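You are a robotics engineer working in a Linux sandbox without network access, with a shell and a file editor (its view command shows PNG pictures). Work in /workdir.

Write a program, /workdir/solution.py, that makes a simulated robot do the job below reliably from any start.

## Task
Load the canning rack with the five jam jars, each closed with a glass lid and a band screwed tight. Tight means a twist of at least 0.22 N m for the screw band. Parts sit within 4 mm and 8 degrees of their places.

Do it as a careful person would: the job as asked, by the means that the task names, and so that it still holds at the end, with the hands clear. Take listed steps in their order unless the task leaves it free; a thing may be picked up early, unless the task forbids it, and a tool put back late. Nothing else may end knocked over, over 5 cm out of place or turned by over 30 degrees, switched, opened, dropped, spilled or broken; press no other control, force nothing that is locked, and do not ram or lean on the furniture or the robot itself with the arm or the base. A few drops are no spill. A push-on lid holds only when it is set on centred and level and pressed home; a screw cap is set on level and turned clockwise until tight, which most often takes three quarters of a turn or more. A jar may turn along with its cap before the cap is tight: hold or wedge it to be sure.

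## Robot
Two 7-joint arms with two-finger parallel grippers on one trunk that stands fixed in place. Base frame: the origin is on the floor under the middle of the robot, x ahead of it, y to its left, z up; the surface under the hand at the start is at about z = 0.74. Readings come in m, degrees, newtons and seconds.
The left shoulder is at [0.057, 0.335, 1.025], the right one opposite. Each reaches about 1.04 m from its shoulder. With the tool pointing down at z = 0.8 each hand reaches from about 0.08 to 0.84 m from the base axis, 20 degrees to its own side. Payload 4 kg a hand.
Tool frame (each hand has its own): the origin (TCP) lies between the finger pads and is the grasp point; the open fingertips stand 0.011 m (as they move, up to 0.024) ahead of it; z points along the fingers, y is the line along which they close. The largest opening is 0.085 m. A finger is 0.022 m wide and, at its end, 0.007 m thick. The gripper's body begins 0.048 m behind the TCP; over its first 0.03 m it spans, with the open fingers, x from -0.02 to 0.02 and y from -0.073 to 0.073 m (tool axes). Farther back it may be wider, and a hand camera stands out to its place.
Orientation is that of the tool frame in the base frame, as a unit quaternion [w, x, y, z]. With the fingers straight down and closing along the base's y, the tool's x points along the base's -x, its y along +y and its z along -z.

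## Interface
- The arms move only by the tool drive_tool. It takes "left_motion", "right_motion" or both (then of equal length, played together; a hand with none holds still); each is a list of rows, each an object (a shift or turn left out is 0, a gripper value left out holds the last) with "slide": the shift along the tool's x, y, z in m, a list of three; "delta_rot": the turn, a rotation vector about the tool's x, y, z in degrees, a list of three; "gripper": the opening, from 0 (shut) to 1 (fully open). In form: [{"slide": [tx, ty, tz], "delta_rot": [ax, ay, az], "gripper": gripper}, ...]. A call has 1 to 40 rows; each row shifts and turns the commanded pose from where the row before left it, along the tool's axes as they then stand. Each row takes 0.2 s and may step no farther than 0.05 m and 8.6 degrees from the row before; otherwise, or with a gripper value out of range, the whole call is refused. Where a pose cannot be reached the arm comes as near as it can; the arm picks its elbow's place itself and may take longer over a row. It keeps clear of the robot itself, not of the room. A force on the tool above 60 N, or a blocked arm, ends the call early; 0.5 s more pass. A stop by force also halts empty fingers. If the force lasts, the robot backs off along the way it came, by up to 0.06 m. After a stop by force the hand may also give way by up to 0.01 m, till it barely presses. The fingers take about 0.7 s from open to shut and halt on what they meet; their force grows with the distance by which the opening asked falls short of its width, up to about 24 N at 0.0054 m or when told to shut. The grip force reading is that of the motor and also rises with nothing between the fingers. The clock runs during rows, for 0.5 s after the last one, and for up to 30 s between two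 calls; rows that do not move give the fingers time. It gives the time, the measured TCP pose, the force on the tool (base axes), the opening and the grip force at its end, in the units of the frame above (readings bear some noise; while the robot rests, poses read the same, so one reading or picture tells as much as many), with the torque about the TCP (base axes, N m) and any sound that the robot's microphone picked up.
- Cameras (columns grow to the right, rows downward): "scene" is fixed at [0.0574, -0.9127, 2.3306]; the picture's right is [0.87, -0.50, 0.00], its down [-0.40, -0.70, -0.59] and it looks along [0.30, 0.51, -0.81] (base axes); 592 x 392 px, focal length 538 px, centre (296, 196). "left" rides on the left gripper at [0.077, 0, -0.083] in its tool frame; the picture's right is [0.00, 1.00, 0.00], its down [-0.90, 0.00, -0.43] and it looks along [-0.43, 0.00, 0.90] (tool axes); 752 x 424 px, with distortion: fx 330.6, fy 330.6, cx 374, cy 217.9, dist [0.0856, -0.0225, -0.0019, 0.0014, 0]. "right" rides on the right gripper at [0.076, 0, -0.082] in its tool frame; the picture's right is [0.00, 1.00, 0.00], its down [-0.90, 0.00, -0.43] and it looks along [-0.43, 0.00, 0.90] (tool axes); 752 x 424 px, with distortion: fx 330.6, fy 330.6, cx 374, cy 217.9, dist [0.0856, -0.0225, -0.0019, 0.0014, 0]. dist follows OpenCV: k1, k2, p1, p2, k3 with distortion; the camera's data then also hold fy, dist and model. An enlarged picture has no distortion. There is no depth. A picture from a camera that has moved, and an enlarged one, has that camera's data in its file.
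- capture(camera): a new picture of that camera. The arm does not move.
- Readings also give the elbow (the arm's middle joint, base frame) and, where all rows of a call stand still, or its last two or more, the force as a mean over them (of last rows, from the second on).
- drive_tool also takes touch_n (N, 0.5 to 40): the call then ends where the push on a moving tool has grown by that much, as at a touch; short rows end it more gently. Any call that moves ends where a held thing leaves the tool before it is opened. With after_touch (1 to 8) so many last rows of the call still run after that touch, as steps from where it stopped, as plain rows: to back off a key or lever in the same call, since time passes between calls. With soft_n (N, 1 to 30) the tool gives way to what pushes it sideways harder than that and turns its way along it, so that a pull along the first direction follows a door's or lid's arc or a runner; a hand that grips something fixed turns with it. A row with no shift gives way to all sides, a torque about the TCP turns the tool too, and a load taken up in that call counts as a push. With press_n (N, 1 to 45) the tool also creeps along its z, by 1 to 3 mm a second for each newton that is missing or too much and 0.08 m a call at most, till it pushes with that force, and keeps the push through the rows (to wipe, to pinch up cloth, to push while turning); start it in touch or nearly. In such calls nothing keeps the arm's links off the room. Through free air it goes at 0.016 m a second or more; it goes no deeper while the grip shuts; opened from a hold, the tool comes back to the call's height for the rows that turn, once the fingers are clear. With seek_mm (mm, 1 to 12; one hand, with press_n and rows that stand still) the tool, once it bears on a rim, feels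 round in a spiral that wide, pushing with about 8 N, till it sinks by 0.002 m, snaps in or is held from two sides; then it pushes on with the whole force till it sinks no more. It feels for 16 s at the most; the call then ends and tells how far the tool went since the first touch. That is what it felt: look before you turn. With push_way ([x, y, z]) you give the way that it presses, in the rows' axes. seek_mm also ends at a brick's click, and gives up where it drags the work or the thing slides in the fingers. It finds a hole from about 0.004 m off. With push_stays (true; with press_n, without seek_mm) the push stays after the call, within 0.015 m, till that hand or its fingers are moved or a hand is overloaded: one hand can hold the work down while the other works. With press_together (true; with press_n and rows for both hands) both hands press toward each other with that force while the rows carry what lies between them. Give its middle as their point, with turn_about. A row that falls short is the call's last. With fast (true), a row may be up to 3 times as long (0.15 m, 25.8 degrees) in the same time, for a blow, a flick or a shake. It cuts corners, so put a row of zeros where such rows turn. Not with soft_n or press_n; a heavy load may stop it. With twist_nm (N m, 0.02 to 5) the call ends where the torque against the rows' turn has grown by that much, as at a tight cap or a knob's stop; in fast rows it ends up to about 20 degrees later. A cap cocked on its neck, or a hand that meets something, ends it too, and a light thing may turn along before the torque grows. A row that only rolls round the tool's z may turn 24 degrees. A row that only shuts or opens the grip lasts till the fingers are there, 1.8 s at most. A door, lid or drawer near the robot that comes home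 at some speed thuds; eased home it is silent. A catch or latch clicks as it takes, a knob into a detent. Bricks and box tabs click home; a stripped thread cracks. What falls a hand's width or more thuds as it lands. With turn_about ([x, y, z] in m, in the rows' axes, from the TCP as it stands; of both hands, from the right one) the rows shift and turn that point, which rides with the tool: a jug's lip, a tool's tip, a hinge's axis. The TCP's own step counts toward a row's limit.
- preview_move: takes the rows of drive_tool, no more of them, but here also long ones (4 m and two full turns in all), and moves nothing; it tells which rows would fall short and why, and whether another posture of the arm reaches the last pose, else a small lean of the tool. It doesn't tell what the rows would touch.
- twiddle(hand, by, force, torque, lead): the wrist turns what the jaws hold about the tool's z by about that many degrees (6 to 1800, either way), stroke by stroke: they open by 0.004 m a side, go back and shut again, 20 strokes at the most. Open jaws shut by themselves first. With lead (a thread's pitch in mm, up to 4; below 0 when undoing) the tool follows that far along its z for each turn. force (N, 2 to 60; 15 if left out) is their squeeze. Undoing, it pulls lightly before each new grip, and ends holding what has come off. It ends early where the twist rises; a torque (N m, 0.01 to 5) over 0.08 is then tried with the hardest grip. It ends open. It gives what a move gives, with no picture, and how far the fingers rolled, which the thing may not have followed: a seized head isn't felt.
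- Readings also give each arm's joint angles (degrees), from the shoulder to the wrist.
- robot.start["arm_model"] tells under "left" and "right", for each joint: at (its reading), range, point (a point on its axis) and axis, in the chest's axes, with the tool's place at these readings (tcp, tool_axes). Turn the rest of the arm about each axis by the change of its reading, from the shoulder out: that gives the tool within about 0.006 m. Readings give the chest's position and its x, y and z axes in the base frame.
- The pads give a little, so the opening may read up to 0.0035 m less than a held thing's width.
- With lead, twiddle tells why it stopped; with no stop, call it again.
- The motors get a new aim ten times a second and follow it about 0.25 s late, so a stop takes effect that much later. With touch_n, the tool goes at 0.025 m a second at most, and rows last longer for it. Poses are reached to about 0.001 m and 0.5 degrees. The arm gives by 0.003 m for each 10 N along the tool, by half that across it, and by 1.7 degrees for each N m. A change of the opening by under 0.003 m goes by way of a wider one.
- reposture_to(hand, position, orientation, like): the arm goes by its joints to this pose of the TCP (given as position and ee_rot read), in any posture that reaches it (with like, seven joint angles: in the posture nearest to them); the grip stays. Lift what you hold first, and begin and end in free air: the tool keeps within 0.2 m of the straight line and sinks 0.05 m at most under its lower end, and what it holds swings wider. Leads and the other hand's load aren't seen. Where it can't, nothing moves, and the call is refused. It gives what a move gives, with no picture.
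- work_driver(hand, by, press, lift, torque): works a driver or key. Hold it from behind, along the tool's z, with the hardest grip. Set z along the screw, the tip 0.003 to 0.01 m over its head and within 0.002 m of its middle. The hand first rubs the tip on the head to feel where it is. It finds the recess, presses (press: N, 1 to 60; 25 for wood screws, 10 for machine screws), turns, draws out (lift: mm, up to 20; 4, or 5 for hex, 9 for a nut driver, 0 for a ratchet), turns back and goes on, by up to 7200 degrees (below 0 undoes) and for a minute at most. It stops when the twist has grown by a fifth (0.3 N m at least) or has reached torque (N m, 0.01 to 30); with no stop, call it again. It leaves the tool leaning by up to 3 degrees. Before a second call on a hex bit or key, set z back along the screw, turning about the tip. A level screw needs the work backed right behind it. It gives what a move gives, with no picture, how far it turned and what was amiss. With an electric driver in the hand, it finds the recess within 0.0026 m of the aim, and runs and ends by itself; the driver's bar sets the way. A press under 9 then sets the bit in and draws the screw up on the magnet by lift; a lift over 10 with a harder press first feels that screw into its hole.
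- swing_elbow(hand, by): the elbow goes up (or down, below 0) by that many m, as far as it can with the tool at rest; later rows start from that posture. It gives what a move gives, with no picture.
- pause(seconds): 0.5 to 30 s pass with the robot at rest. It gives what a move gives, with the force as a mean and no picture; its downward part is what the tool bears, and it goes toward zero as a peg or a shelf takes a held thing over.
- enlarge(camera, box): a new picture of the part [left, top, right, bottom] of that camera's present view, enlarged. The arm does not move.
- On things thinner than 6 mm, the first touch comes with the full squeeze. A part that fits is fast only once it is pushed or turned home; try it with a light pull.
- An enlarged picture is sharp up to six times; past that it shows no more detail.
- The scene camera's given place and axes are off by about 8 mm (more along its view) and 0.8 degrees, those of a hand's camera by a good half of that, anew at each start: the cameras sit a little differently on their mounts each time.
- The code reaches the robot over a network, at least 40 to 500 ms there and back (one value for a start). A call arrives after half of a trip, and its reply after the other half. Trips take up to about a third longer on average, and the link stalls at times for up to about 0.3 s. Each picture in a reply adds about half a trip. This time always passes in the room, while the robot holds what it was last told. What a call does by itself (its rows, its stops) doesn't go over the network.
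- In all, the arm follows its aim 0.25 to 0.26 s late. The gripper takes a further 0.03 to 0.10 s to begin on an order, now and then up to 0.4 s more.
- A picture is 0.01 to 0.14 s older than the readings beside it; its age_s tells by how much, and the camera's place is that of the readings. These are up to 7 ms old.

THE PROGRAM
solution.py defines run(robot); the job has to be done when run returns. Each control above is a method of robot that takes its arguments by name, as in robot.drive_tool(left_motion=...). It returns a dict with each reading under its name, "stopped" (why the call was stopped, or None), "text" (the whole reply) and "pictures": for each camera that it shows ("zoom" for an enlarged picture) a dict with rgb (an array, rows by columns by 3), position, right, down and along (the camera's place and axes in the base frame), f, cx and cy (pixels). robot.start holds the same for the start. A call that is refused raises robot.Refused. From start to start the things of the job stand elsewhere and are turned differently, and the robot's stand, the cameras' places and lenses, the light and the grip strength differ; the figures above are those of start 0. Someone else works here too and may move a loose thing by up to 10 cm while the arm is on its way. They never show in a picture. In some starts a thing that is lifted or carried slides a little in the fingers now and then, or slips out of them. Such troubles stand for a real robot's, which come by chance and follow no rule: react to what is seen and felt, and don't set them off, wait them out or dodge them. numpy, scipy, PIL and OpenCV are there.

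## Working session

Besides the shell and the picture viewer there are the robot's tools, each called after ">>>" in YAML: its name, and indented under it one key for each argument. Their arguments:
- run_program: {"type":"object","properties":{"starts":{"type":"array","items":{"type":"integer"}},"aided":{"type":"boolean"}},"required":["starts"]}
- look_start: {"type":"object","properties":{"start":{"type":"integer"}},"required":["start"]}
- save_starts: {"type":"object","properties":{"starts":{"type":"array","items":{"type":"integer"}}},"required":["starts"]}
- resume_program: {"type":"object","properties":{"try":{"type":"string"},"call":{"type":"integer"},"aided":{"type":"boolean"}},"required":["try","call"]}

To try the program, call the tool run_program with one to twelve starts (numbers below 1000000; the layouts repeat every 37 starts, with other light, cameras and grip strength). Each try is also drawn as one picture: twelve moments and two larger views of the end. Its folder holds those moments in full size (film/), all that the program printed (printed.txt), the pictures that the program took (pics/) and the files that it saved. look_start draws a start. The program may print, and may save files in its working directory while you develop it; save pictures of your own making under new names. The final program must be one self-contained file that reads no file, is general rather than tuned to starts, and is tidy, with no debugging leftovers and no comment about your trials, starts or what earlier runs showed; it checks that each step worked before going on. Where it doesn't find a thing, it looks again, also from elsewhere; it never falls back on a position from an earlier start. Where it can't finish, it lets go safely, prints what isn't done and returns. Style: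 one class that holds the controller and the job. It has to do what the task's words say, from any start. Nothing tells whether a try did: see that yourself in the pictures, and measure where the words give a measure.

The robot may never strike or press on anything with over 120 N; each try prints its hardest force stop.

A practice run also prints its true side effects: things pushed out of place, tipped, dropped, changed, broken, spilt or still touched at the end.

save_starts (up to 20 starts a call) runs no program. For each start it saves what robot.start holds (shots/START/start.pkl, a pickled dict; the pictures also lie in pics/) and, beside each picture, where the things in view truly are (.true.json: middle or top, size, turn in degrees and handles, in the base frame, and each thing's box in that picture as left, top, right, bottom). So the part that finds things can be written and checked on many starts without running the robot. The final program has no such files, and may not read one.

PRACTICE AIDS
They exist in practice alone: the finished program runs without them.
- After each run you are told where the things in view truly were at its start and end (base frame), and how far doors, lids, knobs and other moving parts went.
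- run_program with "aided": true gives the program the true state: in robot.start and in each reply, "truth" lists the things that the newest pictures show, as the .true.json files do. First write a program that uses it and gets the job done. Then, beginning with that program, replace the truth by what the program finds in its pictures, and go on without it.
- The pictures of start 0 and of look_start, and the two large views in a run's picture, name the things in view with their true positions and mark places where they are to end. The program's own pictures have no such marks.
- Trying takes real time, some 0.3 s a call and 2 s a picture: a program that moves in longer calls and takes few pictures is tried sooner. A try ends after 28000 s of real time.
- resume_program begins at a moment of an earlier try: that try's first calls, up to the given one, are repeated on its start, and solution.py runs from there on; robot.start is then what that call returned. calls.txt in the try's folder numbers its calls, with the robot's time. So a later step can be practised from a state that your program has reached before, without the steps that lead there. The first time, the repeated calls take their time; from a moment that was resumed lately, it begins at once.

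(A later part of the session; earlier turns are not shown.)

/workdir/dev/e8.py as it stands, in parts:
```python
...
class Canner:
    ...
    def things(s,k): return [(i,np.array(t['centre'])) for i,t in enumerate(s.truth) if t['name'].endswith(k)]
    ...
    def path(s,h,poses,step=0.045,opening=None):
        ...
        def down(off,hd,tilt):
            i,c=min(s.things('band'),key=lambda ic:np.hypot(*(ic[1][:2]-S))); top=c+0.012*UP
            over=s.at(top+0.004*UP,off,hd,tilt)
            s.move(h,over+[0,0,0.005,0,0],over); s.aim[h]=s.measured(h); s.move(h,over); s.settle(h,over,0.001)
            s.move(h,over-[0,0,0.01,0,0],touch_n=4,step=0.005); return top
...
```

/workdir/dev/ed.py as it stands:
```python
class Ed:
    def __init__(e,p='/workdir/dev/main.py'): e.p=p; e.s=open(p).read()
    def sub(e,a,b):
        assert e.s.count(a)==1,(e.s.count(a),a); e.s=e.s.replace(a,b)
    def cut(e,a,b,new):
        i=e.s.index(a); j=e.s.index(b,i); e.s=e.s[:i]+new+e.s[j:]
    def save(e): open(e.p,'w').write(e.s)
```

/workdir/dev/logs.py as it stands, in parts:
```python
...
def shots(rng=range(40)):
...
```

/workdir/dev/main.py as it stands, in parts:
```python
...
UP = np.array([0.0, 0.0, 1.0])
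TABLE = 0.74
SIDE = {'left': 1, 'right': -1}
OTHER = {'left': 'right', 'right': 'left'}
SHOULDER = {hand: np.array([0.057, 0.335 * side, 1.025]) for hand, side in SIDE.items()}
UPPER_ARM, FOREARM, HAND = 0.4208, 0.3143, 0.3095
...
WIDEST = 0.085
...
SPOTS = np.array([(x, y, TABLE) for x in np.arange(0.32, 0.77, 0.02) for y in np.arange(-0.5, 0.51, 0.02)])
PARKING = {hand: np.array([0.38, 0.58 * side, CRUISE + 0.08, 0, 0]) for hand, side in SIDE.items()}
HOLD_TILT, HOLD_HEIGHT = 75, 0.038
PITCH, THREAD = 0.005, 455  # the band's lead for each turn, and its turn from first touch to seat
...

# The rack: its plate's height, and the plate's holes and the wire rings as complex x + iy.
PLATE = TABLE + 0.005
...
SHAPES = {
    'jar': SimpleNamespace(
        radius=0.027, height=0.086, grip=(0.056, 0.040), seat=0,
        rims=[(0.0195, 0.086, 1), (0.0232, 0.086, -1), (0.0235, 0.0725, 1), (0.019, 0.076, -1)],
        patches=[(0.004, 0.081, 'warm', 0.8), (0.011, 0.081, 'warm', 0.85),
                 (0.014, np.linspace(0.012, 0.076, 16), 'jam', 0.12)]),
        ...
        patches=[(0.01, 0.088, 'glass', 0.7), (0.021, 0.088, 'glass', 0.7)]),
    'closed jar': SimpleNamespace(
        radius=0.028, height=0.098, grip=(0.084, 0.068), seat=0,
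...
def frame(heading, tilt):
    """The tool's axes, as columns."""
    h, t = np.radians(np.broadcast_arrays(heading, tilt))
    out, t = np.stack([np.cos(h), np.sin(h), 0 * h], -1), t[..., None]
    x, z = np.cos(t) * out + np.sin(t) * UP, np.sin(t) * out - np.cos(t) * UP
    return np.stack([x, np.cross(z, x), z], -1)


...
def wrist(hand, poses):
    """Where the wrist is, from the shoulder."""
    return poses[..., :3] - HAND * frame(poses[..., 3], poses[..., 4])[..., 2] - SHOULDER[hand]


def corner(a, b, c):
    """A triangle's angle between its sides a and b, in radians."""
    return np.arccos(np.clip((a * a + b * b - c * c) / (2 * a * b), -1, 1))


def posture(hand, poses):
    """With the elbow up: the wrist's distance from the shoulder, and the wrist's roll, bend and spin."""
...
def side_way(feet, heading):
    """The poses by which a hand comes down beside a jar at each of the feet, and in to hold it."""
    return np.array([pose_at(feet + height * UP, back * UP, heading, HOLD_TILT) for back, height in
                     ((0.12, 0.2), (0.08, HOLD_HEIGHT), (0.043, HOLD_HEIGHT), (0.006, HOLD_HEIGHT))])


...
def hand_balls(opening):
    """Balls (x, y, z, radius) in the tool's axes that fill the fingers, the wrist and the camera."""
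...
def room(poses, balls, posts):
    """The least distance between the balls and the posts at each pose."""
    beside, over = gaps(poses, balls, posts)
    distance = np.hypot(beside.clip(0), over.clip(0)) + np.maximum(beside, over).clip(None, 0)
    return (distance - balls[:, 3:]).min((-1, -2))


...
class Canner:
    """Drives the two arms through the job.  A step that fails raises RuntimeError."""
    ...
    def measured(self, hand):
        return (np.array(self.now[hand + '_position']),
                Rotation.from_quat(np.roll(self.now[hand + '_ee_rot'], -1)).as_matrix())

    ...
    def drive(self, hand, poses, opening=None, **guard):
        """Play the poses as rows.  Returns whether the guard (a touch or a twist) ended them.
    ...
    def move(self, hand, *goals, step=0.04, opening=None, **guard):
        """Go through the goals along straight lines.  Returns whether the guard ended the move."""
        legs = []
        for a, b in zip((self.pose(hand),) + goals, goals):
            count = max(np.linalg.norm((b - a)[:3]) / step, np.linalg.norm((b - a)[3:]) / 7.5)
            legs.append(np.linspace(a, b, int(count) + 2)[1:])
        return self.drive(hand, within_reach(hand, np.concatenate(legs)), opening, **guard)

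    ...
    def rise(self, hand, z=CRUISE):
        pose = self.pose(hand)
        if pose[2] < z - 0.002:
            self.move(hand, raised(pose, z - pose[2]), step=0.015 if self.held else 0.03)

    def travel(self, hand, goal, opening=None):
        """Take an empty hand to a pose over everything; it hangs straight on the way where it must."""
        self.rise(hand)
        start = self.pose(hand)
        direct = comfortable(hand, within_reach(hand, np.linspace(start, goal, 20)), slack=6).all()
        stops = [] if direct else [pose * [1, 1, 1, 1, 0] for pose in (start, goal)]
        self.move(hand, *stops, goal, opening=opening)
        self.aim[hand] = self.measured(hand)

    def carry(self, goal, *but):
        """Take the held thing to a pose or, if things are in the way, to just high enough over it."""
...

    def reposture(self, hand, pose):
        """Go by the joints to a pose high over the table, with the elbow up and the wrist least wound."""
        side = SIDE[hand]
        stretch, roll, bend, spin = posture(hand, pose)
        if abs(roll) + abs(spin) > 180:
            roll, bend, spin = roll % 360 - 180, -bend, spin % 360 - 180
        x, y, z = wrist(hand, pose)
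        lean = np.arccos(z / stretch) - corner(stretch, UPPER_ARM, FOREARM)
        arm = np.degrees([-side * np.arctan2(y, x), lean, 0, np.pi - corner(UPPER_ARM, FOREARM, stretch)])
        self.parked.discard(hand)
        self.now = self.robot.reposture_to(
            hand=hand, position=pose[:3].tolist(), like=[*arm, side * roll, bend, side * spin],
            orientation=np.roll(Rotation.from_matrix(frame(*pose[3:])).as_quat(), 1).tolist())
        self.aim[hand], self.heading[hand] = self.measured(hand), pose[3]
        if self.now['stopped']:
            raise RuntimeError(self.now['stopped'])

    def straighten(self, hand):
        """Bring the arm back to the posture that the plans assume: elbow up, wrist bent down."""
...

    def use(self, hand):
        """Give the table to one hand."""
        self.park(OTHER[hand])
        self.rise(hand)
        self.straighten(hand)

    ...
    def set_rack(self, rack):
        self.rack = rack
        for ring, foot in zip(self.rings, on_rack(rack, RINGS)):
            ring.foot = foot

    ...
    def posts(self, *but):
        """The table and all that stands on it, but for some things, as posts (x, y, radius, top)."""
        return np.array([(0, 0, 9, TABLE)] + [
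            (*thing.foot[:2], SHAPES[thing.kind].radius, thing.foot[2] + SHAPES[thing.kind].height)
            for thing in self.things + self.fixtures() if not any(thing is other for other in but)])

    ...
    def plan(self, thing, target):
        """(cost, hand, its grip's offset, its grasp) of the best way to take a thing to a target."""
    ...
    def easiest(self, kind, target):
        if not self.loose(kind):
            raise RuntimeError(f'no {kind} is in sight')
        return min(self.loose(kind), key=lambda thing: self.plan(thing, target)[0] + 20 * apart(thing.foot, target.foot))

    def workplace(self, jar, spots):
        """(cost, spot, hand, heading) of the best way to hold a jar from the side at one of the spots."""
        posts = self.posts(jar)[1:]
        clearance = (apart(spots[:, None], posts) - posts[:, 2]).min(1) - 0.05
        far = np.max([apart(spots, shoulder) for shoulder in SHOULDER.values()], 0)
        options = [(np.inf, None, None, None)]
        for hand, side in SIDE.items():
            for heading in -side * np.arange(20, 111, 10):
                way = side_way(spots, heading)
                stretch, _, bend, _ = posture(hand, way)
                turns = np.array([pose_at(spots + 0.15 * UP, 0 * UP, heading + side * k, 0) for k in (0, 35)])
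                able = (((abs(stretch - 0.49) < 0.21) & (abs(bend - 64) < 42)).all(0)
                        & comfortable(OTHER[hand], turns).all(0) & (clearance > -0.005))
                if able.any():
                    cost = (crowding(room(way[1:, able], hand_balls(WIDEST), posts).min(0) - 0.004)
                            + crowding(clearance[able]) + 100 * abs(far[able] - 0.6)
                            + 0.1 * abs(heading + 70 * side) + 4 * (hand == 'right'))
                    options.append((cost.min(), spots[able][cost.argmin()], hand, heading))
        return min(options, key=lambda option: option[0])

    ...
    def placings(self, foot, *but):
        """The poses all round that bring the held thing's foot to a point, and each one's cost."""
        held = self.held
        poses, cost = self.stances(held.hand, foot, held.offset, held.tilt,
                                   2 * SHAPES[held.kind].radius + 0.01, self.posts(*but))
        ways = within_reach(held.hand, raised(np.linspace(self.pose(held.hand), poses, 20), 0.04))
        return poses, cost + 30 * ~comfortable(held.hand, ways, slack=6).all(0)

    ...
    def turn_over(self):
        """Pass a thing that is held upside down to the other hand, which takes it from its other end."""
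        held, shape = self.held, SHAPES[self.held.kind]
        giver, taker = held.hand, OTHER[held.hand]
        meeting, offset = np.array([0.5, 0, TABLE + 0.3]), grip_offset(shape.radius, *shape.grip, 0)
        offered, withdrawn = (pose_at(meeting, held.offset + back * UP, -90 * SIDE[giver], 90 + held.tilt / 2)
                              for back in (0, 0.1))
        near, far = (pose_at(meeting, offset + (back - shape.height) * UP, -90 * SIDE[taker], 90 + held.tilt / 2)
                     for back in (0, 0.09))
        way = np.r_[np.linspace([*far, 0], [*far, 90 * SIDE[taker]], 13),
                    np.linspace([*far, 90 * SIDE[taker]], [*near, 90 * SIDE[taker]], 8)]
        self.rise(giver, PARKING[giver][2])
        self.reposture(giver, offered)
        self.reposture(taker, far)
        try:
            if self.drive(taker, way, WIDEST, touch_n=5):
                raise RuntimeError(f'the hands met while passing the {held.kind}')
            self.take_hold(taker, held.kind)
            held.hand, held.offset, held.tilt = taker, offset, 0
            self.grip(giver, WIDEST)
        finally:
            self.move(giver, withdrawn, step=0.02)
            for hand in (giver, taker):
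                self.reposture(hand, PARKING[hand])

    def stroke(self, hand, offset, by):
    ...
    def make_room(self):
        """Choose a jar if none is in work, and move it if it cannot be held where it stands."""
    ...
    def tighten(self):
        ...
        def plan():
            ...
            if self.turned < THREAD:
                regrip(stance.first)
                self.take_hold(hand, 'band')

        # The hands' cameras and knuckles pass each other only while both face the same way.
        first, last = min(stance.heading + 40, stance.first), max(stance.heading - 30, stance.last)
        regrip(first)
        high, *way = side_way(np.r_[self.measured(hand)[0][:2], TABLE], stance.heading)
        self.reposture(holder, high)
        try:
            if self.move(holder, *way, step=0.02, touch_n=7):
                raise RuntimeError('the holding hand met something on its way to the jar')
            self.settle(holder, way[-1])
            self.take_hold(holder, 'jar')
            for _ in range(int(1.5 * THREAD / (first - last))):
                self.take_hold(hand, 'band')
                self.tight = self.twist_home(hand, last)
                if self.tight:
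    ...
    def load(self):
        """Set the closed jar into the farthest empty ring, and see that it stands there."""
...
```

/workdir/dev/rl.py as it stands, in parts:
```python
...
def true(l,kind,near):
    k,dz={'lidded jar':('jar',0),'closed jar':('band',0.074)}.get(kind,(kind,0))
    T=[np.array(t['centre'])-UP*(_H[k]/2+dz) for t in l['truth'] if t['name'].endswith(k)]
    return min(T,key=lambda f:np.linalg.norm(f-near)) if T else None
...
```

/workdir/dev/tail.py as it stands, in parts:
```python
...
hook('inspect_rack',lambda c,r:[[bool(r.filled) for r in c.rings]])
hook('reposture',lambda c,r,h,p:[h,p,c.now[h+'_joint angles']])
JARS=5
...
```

>>> run_program:
  starts: [5]
  aided: true

```text
start 5: the program ran to its end; ended at 185 s after 71 calls; force stops 0; side effects: canner band2 is still touched; picture: runs/016_start5/film.png
truly, at the start (base frame, m): canning rack middle [0.532, 0.144, 0.757], turned 5.0 degrees; apricot jam jar middle [0.438, 0.386, 0.783], turned -12.0 degrees; glass jar lid middle [0.729, -0.11, 0.748], turned -51.0 degrees; apricot jam jar middle [0.661, 0.313, 0.783], turned 19.0 degrees; glass jar lid middle [0.442, -0.06, 0.748], turned -95.0 degrees; apricot jam jar middle [0.721, 0.507, 0.783], turned 96.0 degrees; glass jar lid middle [0.836, -0.28, 0.748], turned -169.0 degrees; apricot jam jar middle [0.529, 0.349, 0.783], turned 12.0 degrees; glass jar lid middle [0.761, 0.162, 0.748], turned -152.0 degrees; apricot jam jar middle [0.41, 0.476, 0.783], turned 98.0 degrees; glass jar lid middle [0.732, -0.412, 0.748], turned 8.0 degrees; screw band middle [0.641, -0.26, 0.752], turned 52.0 degrees; screw band middle [0.457, -0.243, 0.752], turned -149.0 degrees; screw band middle [0.727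, 0.024, 0.752], turned 13.0 degrees; screw band middle [0.832, 0.059, 0.752], turned -96.0 degrees; screw band middle [0.585, -0.104, 0.752], turned 8.0 degrees
truly, at the end (base frame, m): 
^^^^^^^^^^^^^^^^^^^^^^^^^^^^^^^^^^^^^^^^^^^^^^^^^^^^
  File "solution.py", line 1091, in call
    r=getattr(s.r,name)(**kw); s.n+=1; s.truth=r.get('truth',[])
           ~~~~~~~~~~~~^^
Refused: it found no way there; nothing moved

==================================================================================================================================================================================================================================================================================================================================================================================================================================================================================================================================================================================================================================================================================================================================================================================================================================================================================================================================================================================================================================================================================================================================================================================================================================================================================================================================================================================================================================================================================================================================================================================================================================================================================================================================================================================================================================================================================================================================================================================================================================================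==================================================================================================================================
```

```bash
cd /workdir; grep -v '^====' runs/016_start5/printed.txt | cut -c1-250 | tail -n +4
```

```text
39 87.1 locate lid True [ 0.4413 -0.0601  0.74  ] err [-0.7 -0.1  0. ] tilt 0 yaw -95.0
41 89.4 locate lid True [ 0.4413 -0.0606  0.74  ] err [-0.7 -0.6  0. ] tilt 0 yaw -95.0
44 94.8 take_hold left lid [  0.4413  -0.0606   0.7671 -45.707    0.    ] 0.0461 [0.4, 0.3, -0.1] [47.7, 49.7, 4.0, 84.8, -4.7, 45.7, 3.9] [ 0.55  0.   46.37 -0.13]
46 108.8 reposture left [  0.5      0.0272   1.0397 -90.      90.    ] [-1.0, 45.3, 0.0, 107.9, 91.1, -90.4, -26.9]
47 119.7 reposture right [ 0.5    -0.1011  1.04   90.     90.    ] [-10.7, 45.8, -0.2, 106.7, 99.2, -94.8, -27.2]
49 128.9 take_hold right lid [  0.5     -0.0111   1.04   105.417   74.583 ] 0.0462 [-0.5, -0.2, -0.3] [-5.3, 45.8, -9.5, 107.8, 91.9, -83.2, 63.2] [   0.53   70.98   88.07 -132.88]
52 142.2 reposture left [0.38 0.58 0.97 0.   0.  ] [-37.8, 17.7, 0.5, 100.1, 0.0, 62.2, 38.4]
53 152.3 reposture right [ 0.38 -0.58  0.97  0.    0.  ] [-39.1, 17.6, -1.0, 100.2, 0.3, 62.0, 38.0]
55 156.6 check_grip 4 [ 0.002  -0.      0.0323] -0.0 err [ 1.6  1.5 -5.2] tilt 180 yaw -3.0
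58 164.4 move touch True [0.5, -0.1, 0.6] short 15.0
64 172.3 locate band True [ 0.4576 -0.2419  0.74  ] 
66 174.7 locate band True [ 0.4578 -0.2422  0.74  ] 
69 181.2 take_hold right band [ 0.4578 -0.2422  0.7637 13.0527  0.    ] 0.0562 [-0.2, 0.0, -1.0] [4.4, 39.7, -11.6, 113.5, 16.2, 28.4, -14.7] [ 0.41 -0.   27.68 -0.02]
Traceback (most recent call last):
  File "solution.py", line 1133, in run
    try: c.work()
         ~~~~~~^^
  File "solution.py", line 1149, in work
    th=min(c.loose(kind),key=lambda t:apart(t.foot,spot(0.4,-0.1))); c.take(th,th); c.turn_over(); c.set_down(spot(0.36,-0.1) if kind=='lid' else spot(0.48,-0.1)); made.append(th.foot); th.kind='ring'
                                                                                    ~~~~~~~~~~~^^
  File "solution.py", line 901, in turn_over
    self.reposture(giver, offered)
    ~~~~~~~~~~~~~~^^^^^^^^^^^^^^^^
  File "solution.py", line 1109, in wrapped
    r=f(c,*a,**k); t=after(c,r,*a,**k)
  File "solution.py", line 532, in reposture
    self.now = self.robot.reposture_to(
               ~~~~~~~~~~~~~~~~~~~~~~~^
  File "solution.py", line 1091, in call
    r=getattr(s.r,name)(**kw); s.n+=1; s.truth=r.get('truth',[])
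Refused: it found no way there; nothing moved
```

View /workdir/runs/016_start5/film.png

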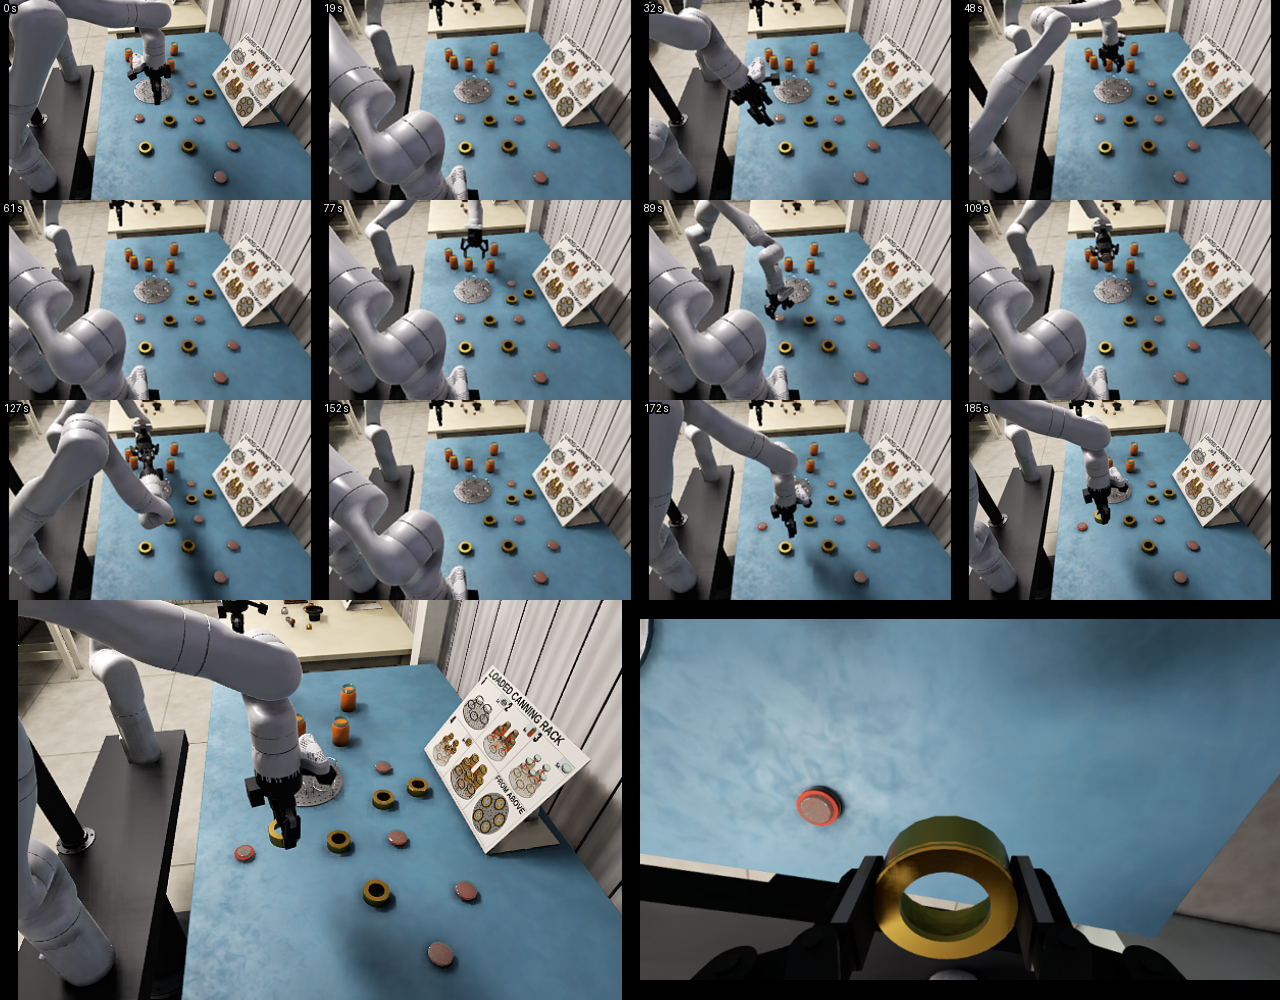

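```bash
cd /workdir && cat > tmp/w3.py <<'E'
import sys; sys.path.insert(0,'dev')
from main import *
np.set_printoptions(precision=2,suppress=True,linewidth=200)
LV=np.array([0.64,0.42,1.15,-25,90.]); print(posture('left',LV),wrist('left',LV))
s=posture('left',LV)[0]; x,y,z=wrist('left',LV); print(np.degrees([-np.arctan2(y,x),np.arccos(z/s)-corner(s,UPPER_ARM,FOREARM),np.pi-corner(UPPER_ARM,FOREARM,s)]))
for sp,hd in(((0.42,0.14),-70),((0.32,0.2),-80),((0.34,0.2),-70),((0.54,-0.02),-70),((0.46,-0.07),-90),((0.5,-0.17),-70),((0.38,-0.19),-30),((0.32,0.03),-90)):
    g=side_way(np.r_[sp,TABLE],hd)[0]; p=np.array(posture('left',np.linspace(LV,g,6))); p[1]=p[1]%360-180;p[3]=p[3]%360-180; print(sp,hd,*p.round(2))
g=np.array([0.5,0.03,1.04,-90,100]); p=np.array(posture('left',np.linspace(LV,g,6))); p[1]=p[1]%360-180;p[3]=p[3]%360-180; print(*p)
E
python3 tmp/w3.py
```

```text
(np.float64(0.39204550064891924), np.float64(-114.47733227953734), np.float64(73.00685225811188), np.float64(147.30062746157873)) [0.3  0.22 0.12]
[-35.5   26.08 117.5 ]
(0.42, 0.14) -70 [0.39 0.37 0.35 0.33 0.32 0.3 ] [ 65.52  76.98  87.88  97.88 106.49 113.15] [73.01 78.78 82.3  83.33 81.86 78.01] [-32.7  -30.27 -26.02 -20.54 -14.31  -7.54]
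(0.32, 0.2) -80 [0.39 0.38 0.37 0.36 0.35 0.33] [ 65.52  82.04  97.64 112.13 125.26 136.78] [73.01 81.58 87.24 89.72 88.96 84.87] [-32.7  -31.49 -27.65 -22.22 -16.02  -9.67]
(0.34, 0.2) -70 [0.39 0.37 0.35 0.33 0.31 0.29] [ 65.52  79.69  93.88 107.68 120.6  132.26] [73.01 80.47 85.19 86.75 85.   79.92] [-32.7  -30.19 -25.37 -19.14 -12.36  -5.66]
(0.54, -0.02) -70 [0.39 0.37 0.35 0.34 0.34 0.34] [65.52 71.25 75.68 78.59 79.97 80.23] [73.01 75.55 76.43 75.88 74.24 71.87] [-32.7  -29.4  -25.45 -21.39 -17.8  -15.33]
(0.46, -0.07) -90 [0.39 0.38 0.37 0.37 0.38 0.4 ] [65.52 75.69 83.85 89.93 94.16 97.31] [73.01 77.71 79.91 80.01 78.71 76.79] [-32.7  -30.97 -28.23 -25.55 -23.84 -23.91]
(0.5, -0.17) -70 [0.39 0.35 0.32 0.3  0.3  0.32] [65.52 67.42 66.53 62.59 56.94 52.27] [73.01 74.62 74.49 73.26 71.1  67.32] [-32.7  -26.65 -20.17 -14.23 -10.4   -9.87]
(0.38, -0.19) -30 [0.39 0.28 0.19 0.16 0.22 0.32] [ 65.52  54.31  28.75 -18.44 -52.73 -69.88] [73.01 73.58 79.2  88.93 78.57 70.65] [-32.7  -17.74  -2.64  -2.67  -0.76  11.35]
(0.32, 0.03) -90 [0.39 0.37 0.35 0.33 0.31 0.29] [ 65.52  80.05  92.96 103.59 111.01 114.11] [73.01 80.6  84.76 85.33 82.64 77.54] [-32.7  -30.5  -25.76 -19.64 -12.94  -6.05]
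[0.39 0.38 0.38 0.39 0.41 0.44] [65.52 71.9  77.36 81.62 84.61 86.47] [73.01 82.06 88.61 93.22 96.59 99.36] [-32.7  -28.49 -24.22 -20.88 -19.43 -20.59]
```

```bash
cd /workdir && sed -i 's/LV=np.array(\[0.64,0.42,1.15,-25,90.\])/LV=np.array([0.69,0.61,1.15,5,90.])/' tmp/w3.py && python3 tmp/w3.py && python3 - <<'E'
import sys; sys.path.insert(0,'dev')
from ed import Ed
e=Ed()
e.cut("PARKING = {","HOLD_TILT, HOLD","")
e.sub("# The rack: its plate's height",'''# Two poses at the side, each with its joint angles: the hand hangs down, or points ahead.
PARKED = {hand: np.array([0.38, 0.58 * side, TABLE + 0.23, 0, 0]) for hand, side in SIDE.items()}
LEVEL = {hand: np.array([0.69, 0.61 * side, TABLE + 0.41, 5 * side, 90]) for hand, side in SIDE.items()}
PARKED_JOINTS, LEVEL_JOINTS = [-37, 18, 0, 100, 0, 62, 37], [-37, 29, 0, 111, 37, -61, -24]

# The rack: its plate's height''')
e.cut("    def reposture(self","    def use(self",'''    def reposture(self, hand, pose, joints):
        self.parked.discard(hand)
        self.now = self.robot.reposture_to(
            hand=hand, position=pose[:3].tolist(), like=joints,
            orientation=np.roll(Rotation.from_matrix(frame(*pose[3:])).as_quat(), 1).tolist())
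        self.aim[hand], self.heading[hand] = self.measured(hand), pose[3]
        if self.now['stopped']:
            raise RuntimeError(self.now['stopped'])

    def level(self, hand, goal):
        """Bend a parked hand's wrist up, and take the hand to a nearly level pose over everything."""
        self.reposture(hand, LEVEL[hand], LEVEL_JOINTS)
        self.move(hand, goal)
        self.aim[hand] = self.measured(hand)

    def contorted(self, hand):
        """Whether the arm has left the posture that the plans assume: elbow up, wrist bent down."""
        pose, joints = self.pose(hand), self.now[hand + '_joint angles']
        return abs(joints[2]) > 90 or joints[5] < 0 or abs(joints[4] - SIDE[hand] * posture(hand, pose)[1]) > 100

    def raise_elbow(self, hand):
        across = np.cross(UP, wrist(hand, self.pose(hand)))
        if abs((self.now[hand + '_elbow'] - SHOULDER[hand]) @ across) > 0.09 * np.linalg.norm(across):
            with suppress(self.robot.Refused):
                self.now = self.robot.swing_elbow(hand=hand, by=0.3)
                self.aim[hand] = self.measured(hand)

    def park(self, hand):
        if hand not in self.parked:
            self.rise(hand)
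            if self.pose(hand)[4] > HOLD_TILT - 3:
                self.move(hand, LEVEL[hand])
            else:
                self.travel(hand, PARKED[hand], WIDEST)
            if self.contorted(hand):
                self.reposture(hand, PARKED[hand], PARKED_JOINTS)
            self.parked.add(hand)

''')
e.sub('''        self.rise(hand)
        self.straighten(hand)
''','''        self.rise(hand)
        if self.contorted(hand):
            self.park(hand)
        self.raise_elbow(hand)
''')
e.sub('''        self.rise(giver, PARKING[giver][2])
        self.reposture(giver, offered)
        self.reposture(taker, far)
''','''        self.carry(PARKED[giver])
        self.level(giver, offered)
        self.level(taker, far)
''')
e.sub('''            for hand in (giver, taker):
                self.reposture(hand, PARKING[hand])
''','''            self.park(giver)
            self.drive(taker, [[*self.aim[taker][0], *pose[3:]] for pose in way[12::-1]])
            self.park(taker)
''')
e.sub('''        way = np.r_[np.linspace([*far, 0], [*far, 90 * SIDE[taker]], 13),
                    np.linspace([*far, 90 * SIDE[taker]], [*near, 90 * SIDE[taker]], 8)]
''','''        rolls = np.linspace(0, 90 * SIDE[taker], 13)
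''')
e.sub("[[*self.aim[taker][0], *pose[3:]] for pose in way[12::-1]]","[[*self.aim[taker][0], *far[3:], roll] for roll in rolls[::-1]]")
e.sub('''        try:
            if self.drive(taker, way, WIDEST, touch_n=5):''','''        self.drive(taker, [[*far, roll] for roll in rolls])
        try:
            if self.drive(taker, [[*pose, rolls[-1]] for pose in np.linspace(far, near, 8)], touch_n=5):''')
e.sub("        self.reposture(holder, high)\n","        self.level(holder, high)\n")
e.sub('''                stretch, _, bend, _ = posture(hand, way)
''','''                stretch, roll, bend, _ = posture(hand, np.r_[np.linspace(LEVEL[hand], way[0], 6), way])
''')
e.sub("able = (((abs(stretch - 0.49) < 0.21) & (abs(bend - 64) < 42)).all(0)","able = (((abs(stretch - 0.49) < 0.21) & (abs(roll) > 30) & (abs(bend - 64) < 42)).all(0)")
e.save()
t=Ed('/workdir/dev/tail.py'); t.sub("lambda c,r,h,p:[h,p,c.now[h+'_joint angles']])","lambda c,r,h,p,j:[h,p,c.now[h+'_joint angles']])"); t.save()
E
cat > tmp/w1.py <<'E'
import sys; sys.path.insert(0,'dev')
from main import *
from logs import *
import time,json
class R: pass
for l in shots(range(37)):
    if l['cam']!='left': continue
    r=R(); r.start=l['state']; c=Canner(r)
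    T=json.load(open(f"shots/{l['name'][:-4]}/pics/000_scene.true.json")); T=T if isinstance(T,list) else T['things']
    rk=[t for t in T if 'rack' in t['name']]; f=[f for k,f,t in l['feet'] if k=='rack'][0]
    c.set_rack(np.r_[f[:2],np.radians(rk[0]['yaw']) if rk else 0])
    c.things=[SimpleNamespace(kind=k,foot=f,axis=UP) for k,f,t in l['feet'] if k!='rack']; out=[]
    def take(thing,target):
        co,h,off,g=c.plan(thing,target); assert co<1e9; cl=room(g,hand_balls(2*SHAPES[thing.kind].radius+0.026),c.posts(thing)[1:]); c.parked={OTHER[h]}
        c.things=[o for o in c.things if o is not thing]; thing.hand,thing.offset,thing.tilt=h,off,g[4]; c.held=thing; c.aim[h]=(g[:3],frame(*g[3:])); c.heading[h]=g[3]
        P,cost=c.placings(target.foot+SHAPES[thing.kind].seat*UP,target)
        if co>40 or cost.min()>25 or cl<0.006: out.append(f"{thing.kind[0]}{h[0].upper()}{g[4]:.0f}/{co:.0f}/{cost.min():.0f}/{cl*1000:.0f}")
        thing.foot=target.foot
    c.take=take; c.release=lambda:None; c.put=lambda t:None; c.set_down=lambda s:c.things.append(c.held)
    try:
        for i in range(5):
            c.make_room(); w=c.workplace(c.jar,c.jar.foot[None]); out.append(f"[{w[0]:.0f} {w[2][0]}{w[3]:.0f}]")
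            take(c.easiest('lid',c.jar),c.jar); take(c.easiest('band',c.jar),c.jar); c.jar.kind='closed jar'; c.load()
    except RuntimeError as e: out.append(str(e))
    print(l['name'][:-4],' '.join(out).replace('[0 l-70]','.'))
E
python3 tmp/w1.py; cat dev/main.py dev/tail.py dev/x1.py > solution.py && python3 -c "import solution"
```

```text
(np.float64(0.427267110507684), np.float64(-140.44531971839228), np.float64(57.23287213672517), np.float64(155.91438408570633)) [0.32 0.25 0.12]
[-37.38  29.49 110.65]
(0.42, 0.14) -70 [0.43 0.38 0.36 0.34 0.32 0.3 ] [ 39.55  59.91  77.89  93.36 105.51 113.15] [57.23 68.79 77.3  81.65 81.71 78.01] [-24.09 -27.88 -26.2  -21.33 -14.82  -7.54]
(0.32, 0.2) -80 [0.43 0.39 0.38 0.37 0.36 0.33] [ 39.55  65.78  88.4  107.84 124.16 136.78] [57.23 71.41 82.24 88.4  89.41 84.87] [-24.09 -30.16 -29.23 -24.38 -17.38  -9.67]
(0.34, 0.2) -70 [0.43 0.38 0.36 0.34 0.32 0.29] [ 39.55  62.72  83.87 102.96 119.37 132.26] [57.23 70.37 80.24 85.38 85.36 79.92] [-24.09 -28.47 -26.58 -21.06 -13.71  -5.66]
(0.54, -0.02) -70 [0.43 0.38 0.35 0.33 0.33 0.34] [39.55 53.83 65.25 73.39 78.01 80.23] [57.23 66.15 71.96 74.38 74.02 71.87] [-24.09 -25.66 -23.53 -19.76 -16.36 -15.33]
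(0.46, -0.07) -90 [0.43 0.39 0.37 0.36 0.37 0.4 ] [39.55 59.66 75.31 86.36 93.05 97.31] [57.23 68.52 75.72 78.57 78.28 76.79] [-24.09 -27.98 -26.81 -24.   -22.27 -23.91]
(0.5, -0.17) -70 [0.43 0.36 0.31 0.28 0.28 0.32] [39.55 49.87 56.27 57.3  54.14 52.27] [57.23 66.32 71.64 73.49 72.29 67.32] [-24.09 -22.53 -17.49 -11.39  -7.87  -9.87]
(0.38, -0.19) -30 [0.43 0.3  0.19 0.14 0.21 0.32] [ 39.55  34.65  18.36 -26.44 -59.11 -69.88] [57.23 66.89 78.5  92.29 79.46 70.65] [-24.09 -13.33  -1.83  -5.65  -2.51  11.35]
(0.32, 0.03) -90 [0.43 0.38 0.35 0.33 0.31 0.29] [ 39.55  64.32  85.07 101.37 111.71 114.11] [57.23 71.34 80.9  84.6  82.81 77.54] [-24.09 -28.7  -26.2  -20.15 -12.89  -6.05]
[0.43 0.39 0.37 0.37 0.39 0.44] [39.55 55.67 68.49 77.89 83.62 86.47] [57.23 73.54 85.11 92.21 96.4  99.36] [-24.09 -25.12 -22.15 -18.6  -17.33 -20.59]
0 [1 l-80] [1 l-80] [1 l-80] [1 l-80] [1 l-80]
1 [4 l-80] . . . .
2 [3 l-70] [8 r70] . . .
3 [12 r90] [3 l-90] . . .
4 [5 l-70] . . . .
5 [1 l-70] [1 l-70] [1 l-70] [1 l-70] [1 l-70]
6 . . . . .
7 [12 r90] [12 r80] . . .
8 [12 r90] [6 r80] [3 l-100] . .
9 [5 r80] [3 l-100] . . .
10 [4 l-70] [1 l-70] . . .
11 [1 l-70] . . . .
12 . . . . .
13 . . . . .
14 [1 l-80] [9 r90] . . . lL30/40/10/35
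15 [5 l-70] . . . .
16 [1 l-70] [1 l-70] [5 l-70] . .
17 [6 l-80] . . . .
18 [6 l-70] [11 r90] . . .
19 [8 r80] . . . .
20 [6 l-70] [6 l-70] [7 l-80] . .
21 [1 l-70] [1 l-70] [1 l-70] . .
22 [1 l-70] [1 l-70] [1 l-70] [1 l-70] [1 l-70]
23 [8 l-70] . . . .
24 [1 l-70] . . . .
25 . . . . .
26 [3 l-100] [3 l-100] . . .
27 [7 r80] [1 l-70] . . .
28 [3 l-70] [11 l-60] . . .
29 [2 l-70] . . . .
30 [3 l-70] [3 l-70] . . .
31 [7 r90] . . . .
32 . . . . .
33 [10 l-80] [12 r70] . . .
34 [12 l-80] . . . .
35 . . . . .
36 [6 r90] [3 l-100] . . .
```

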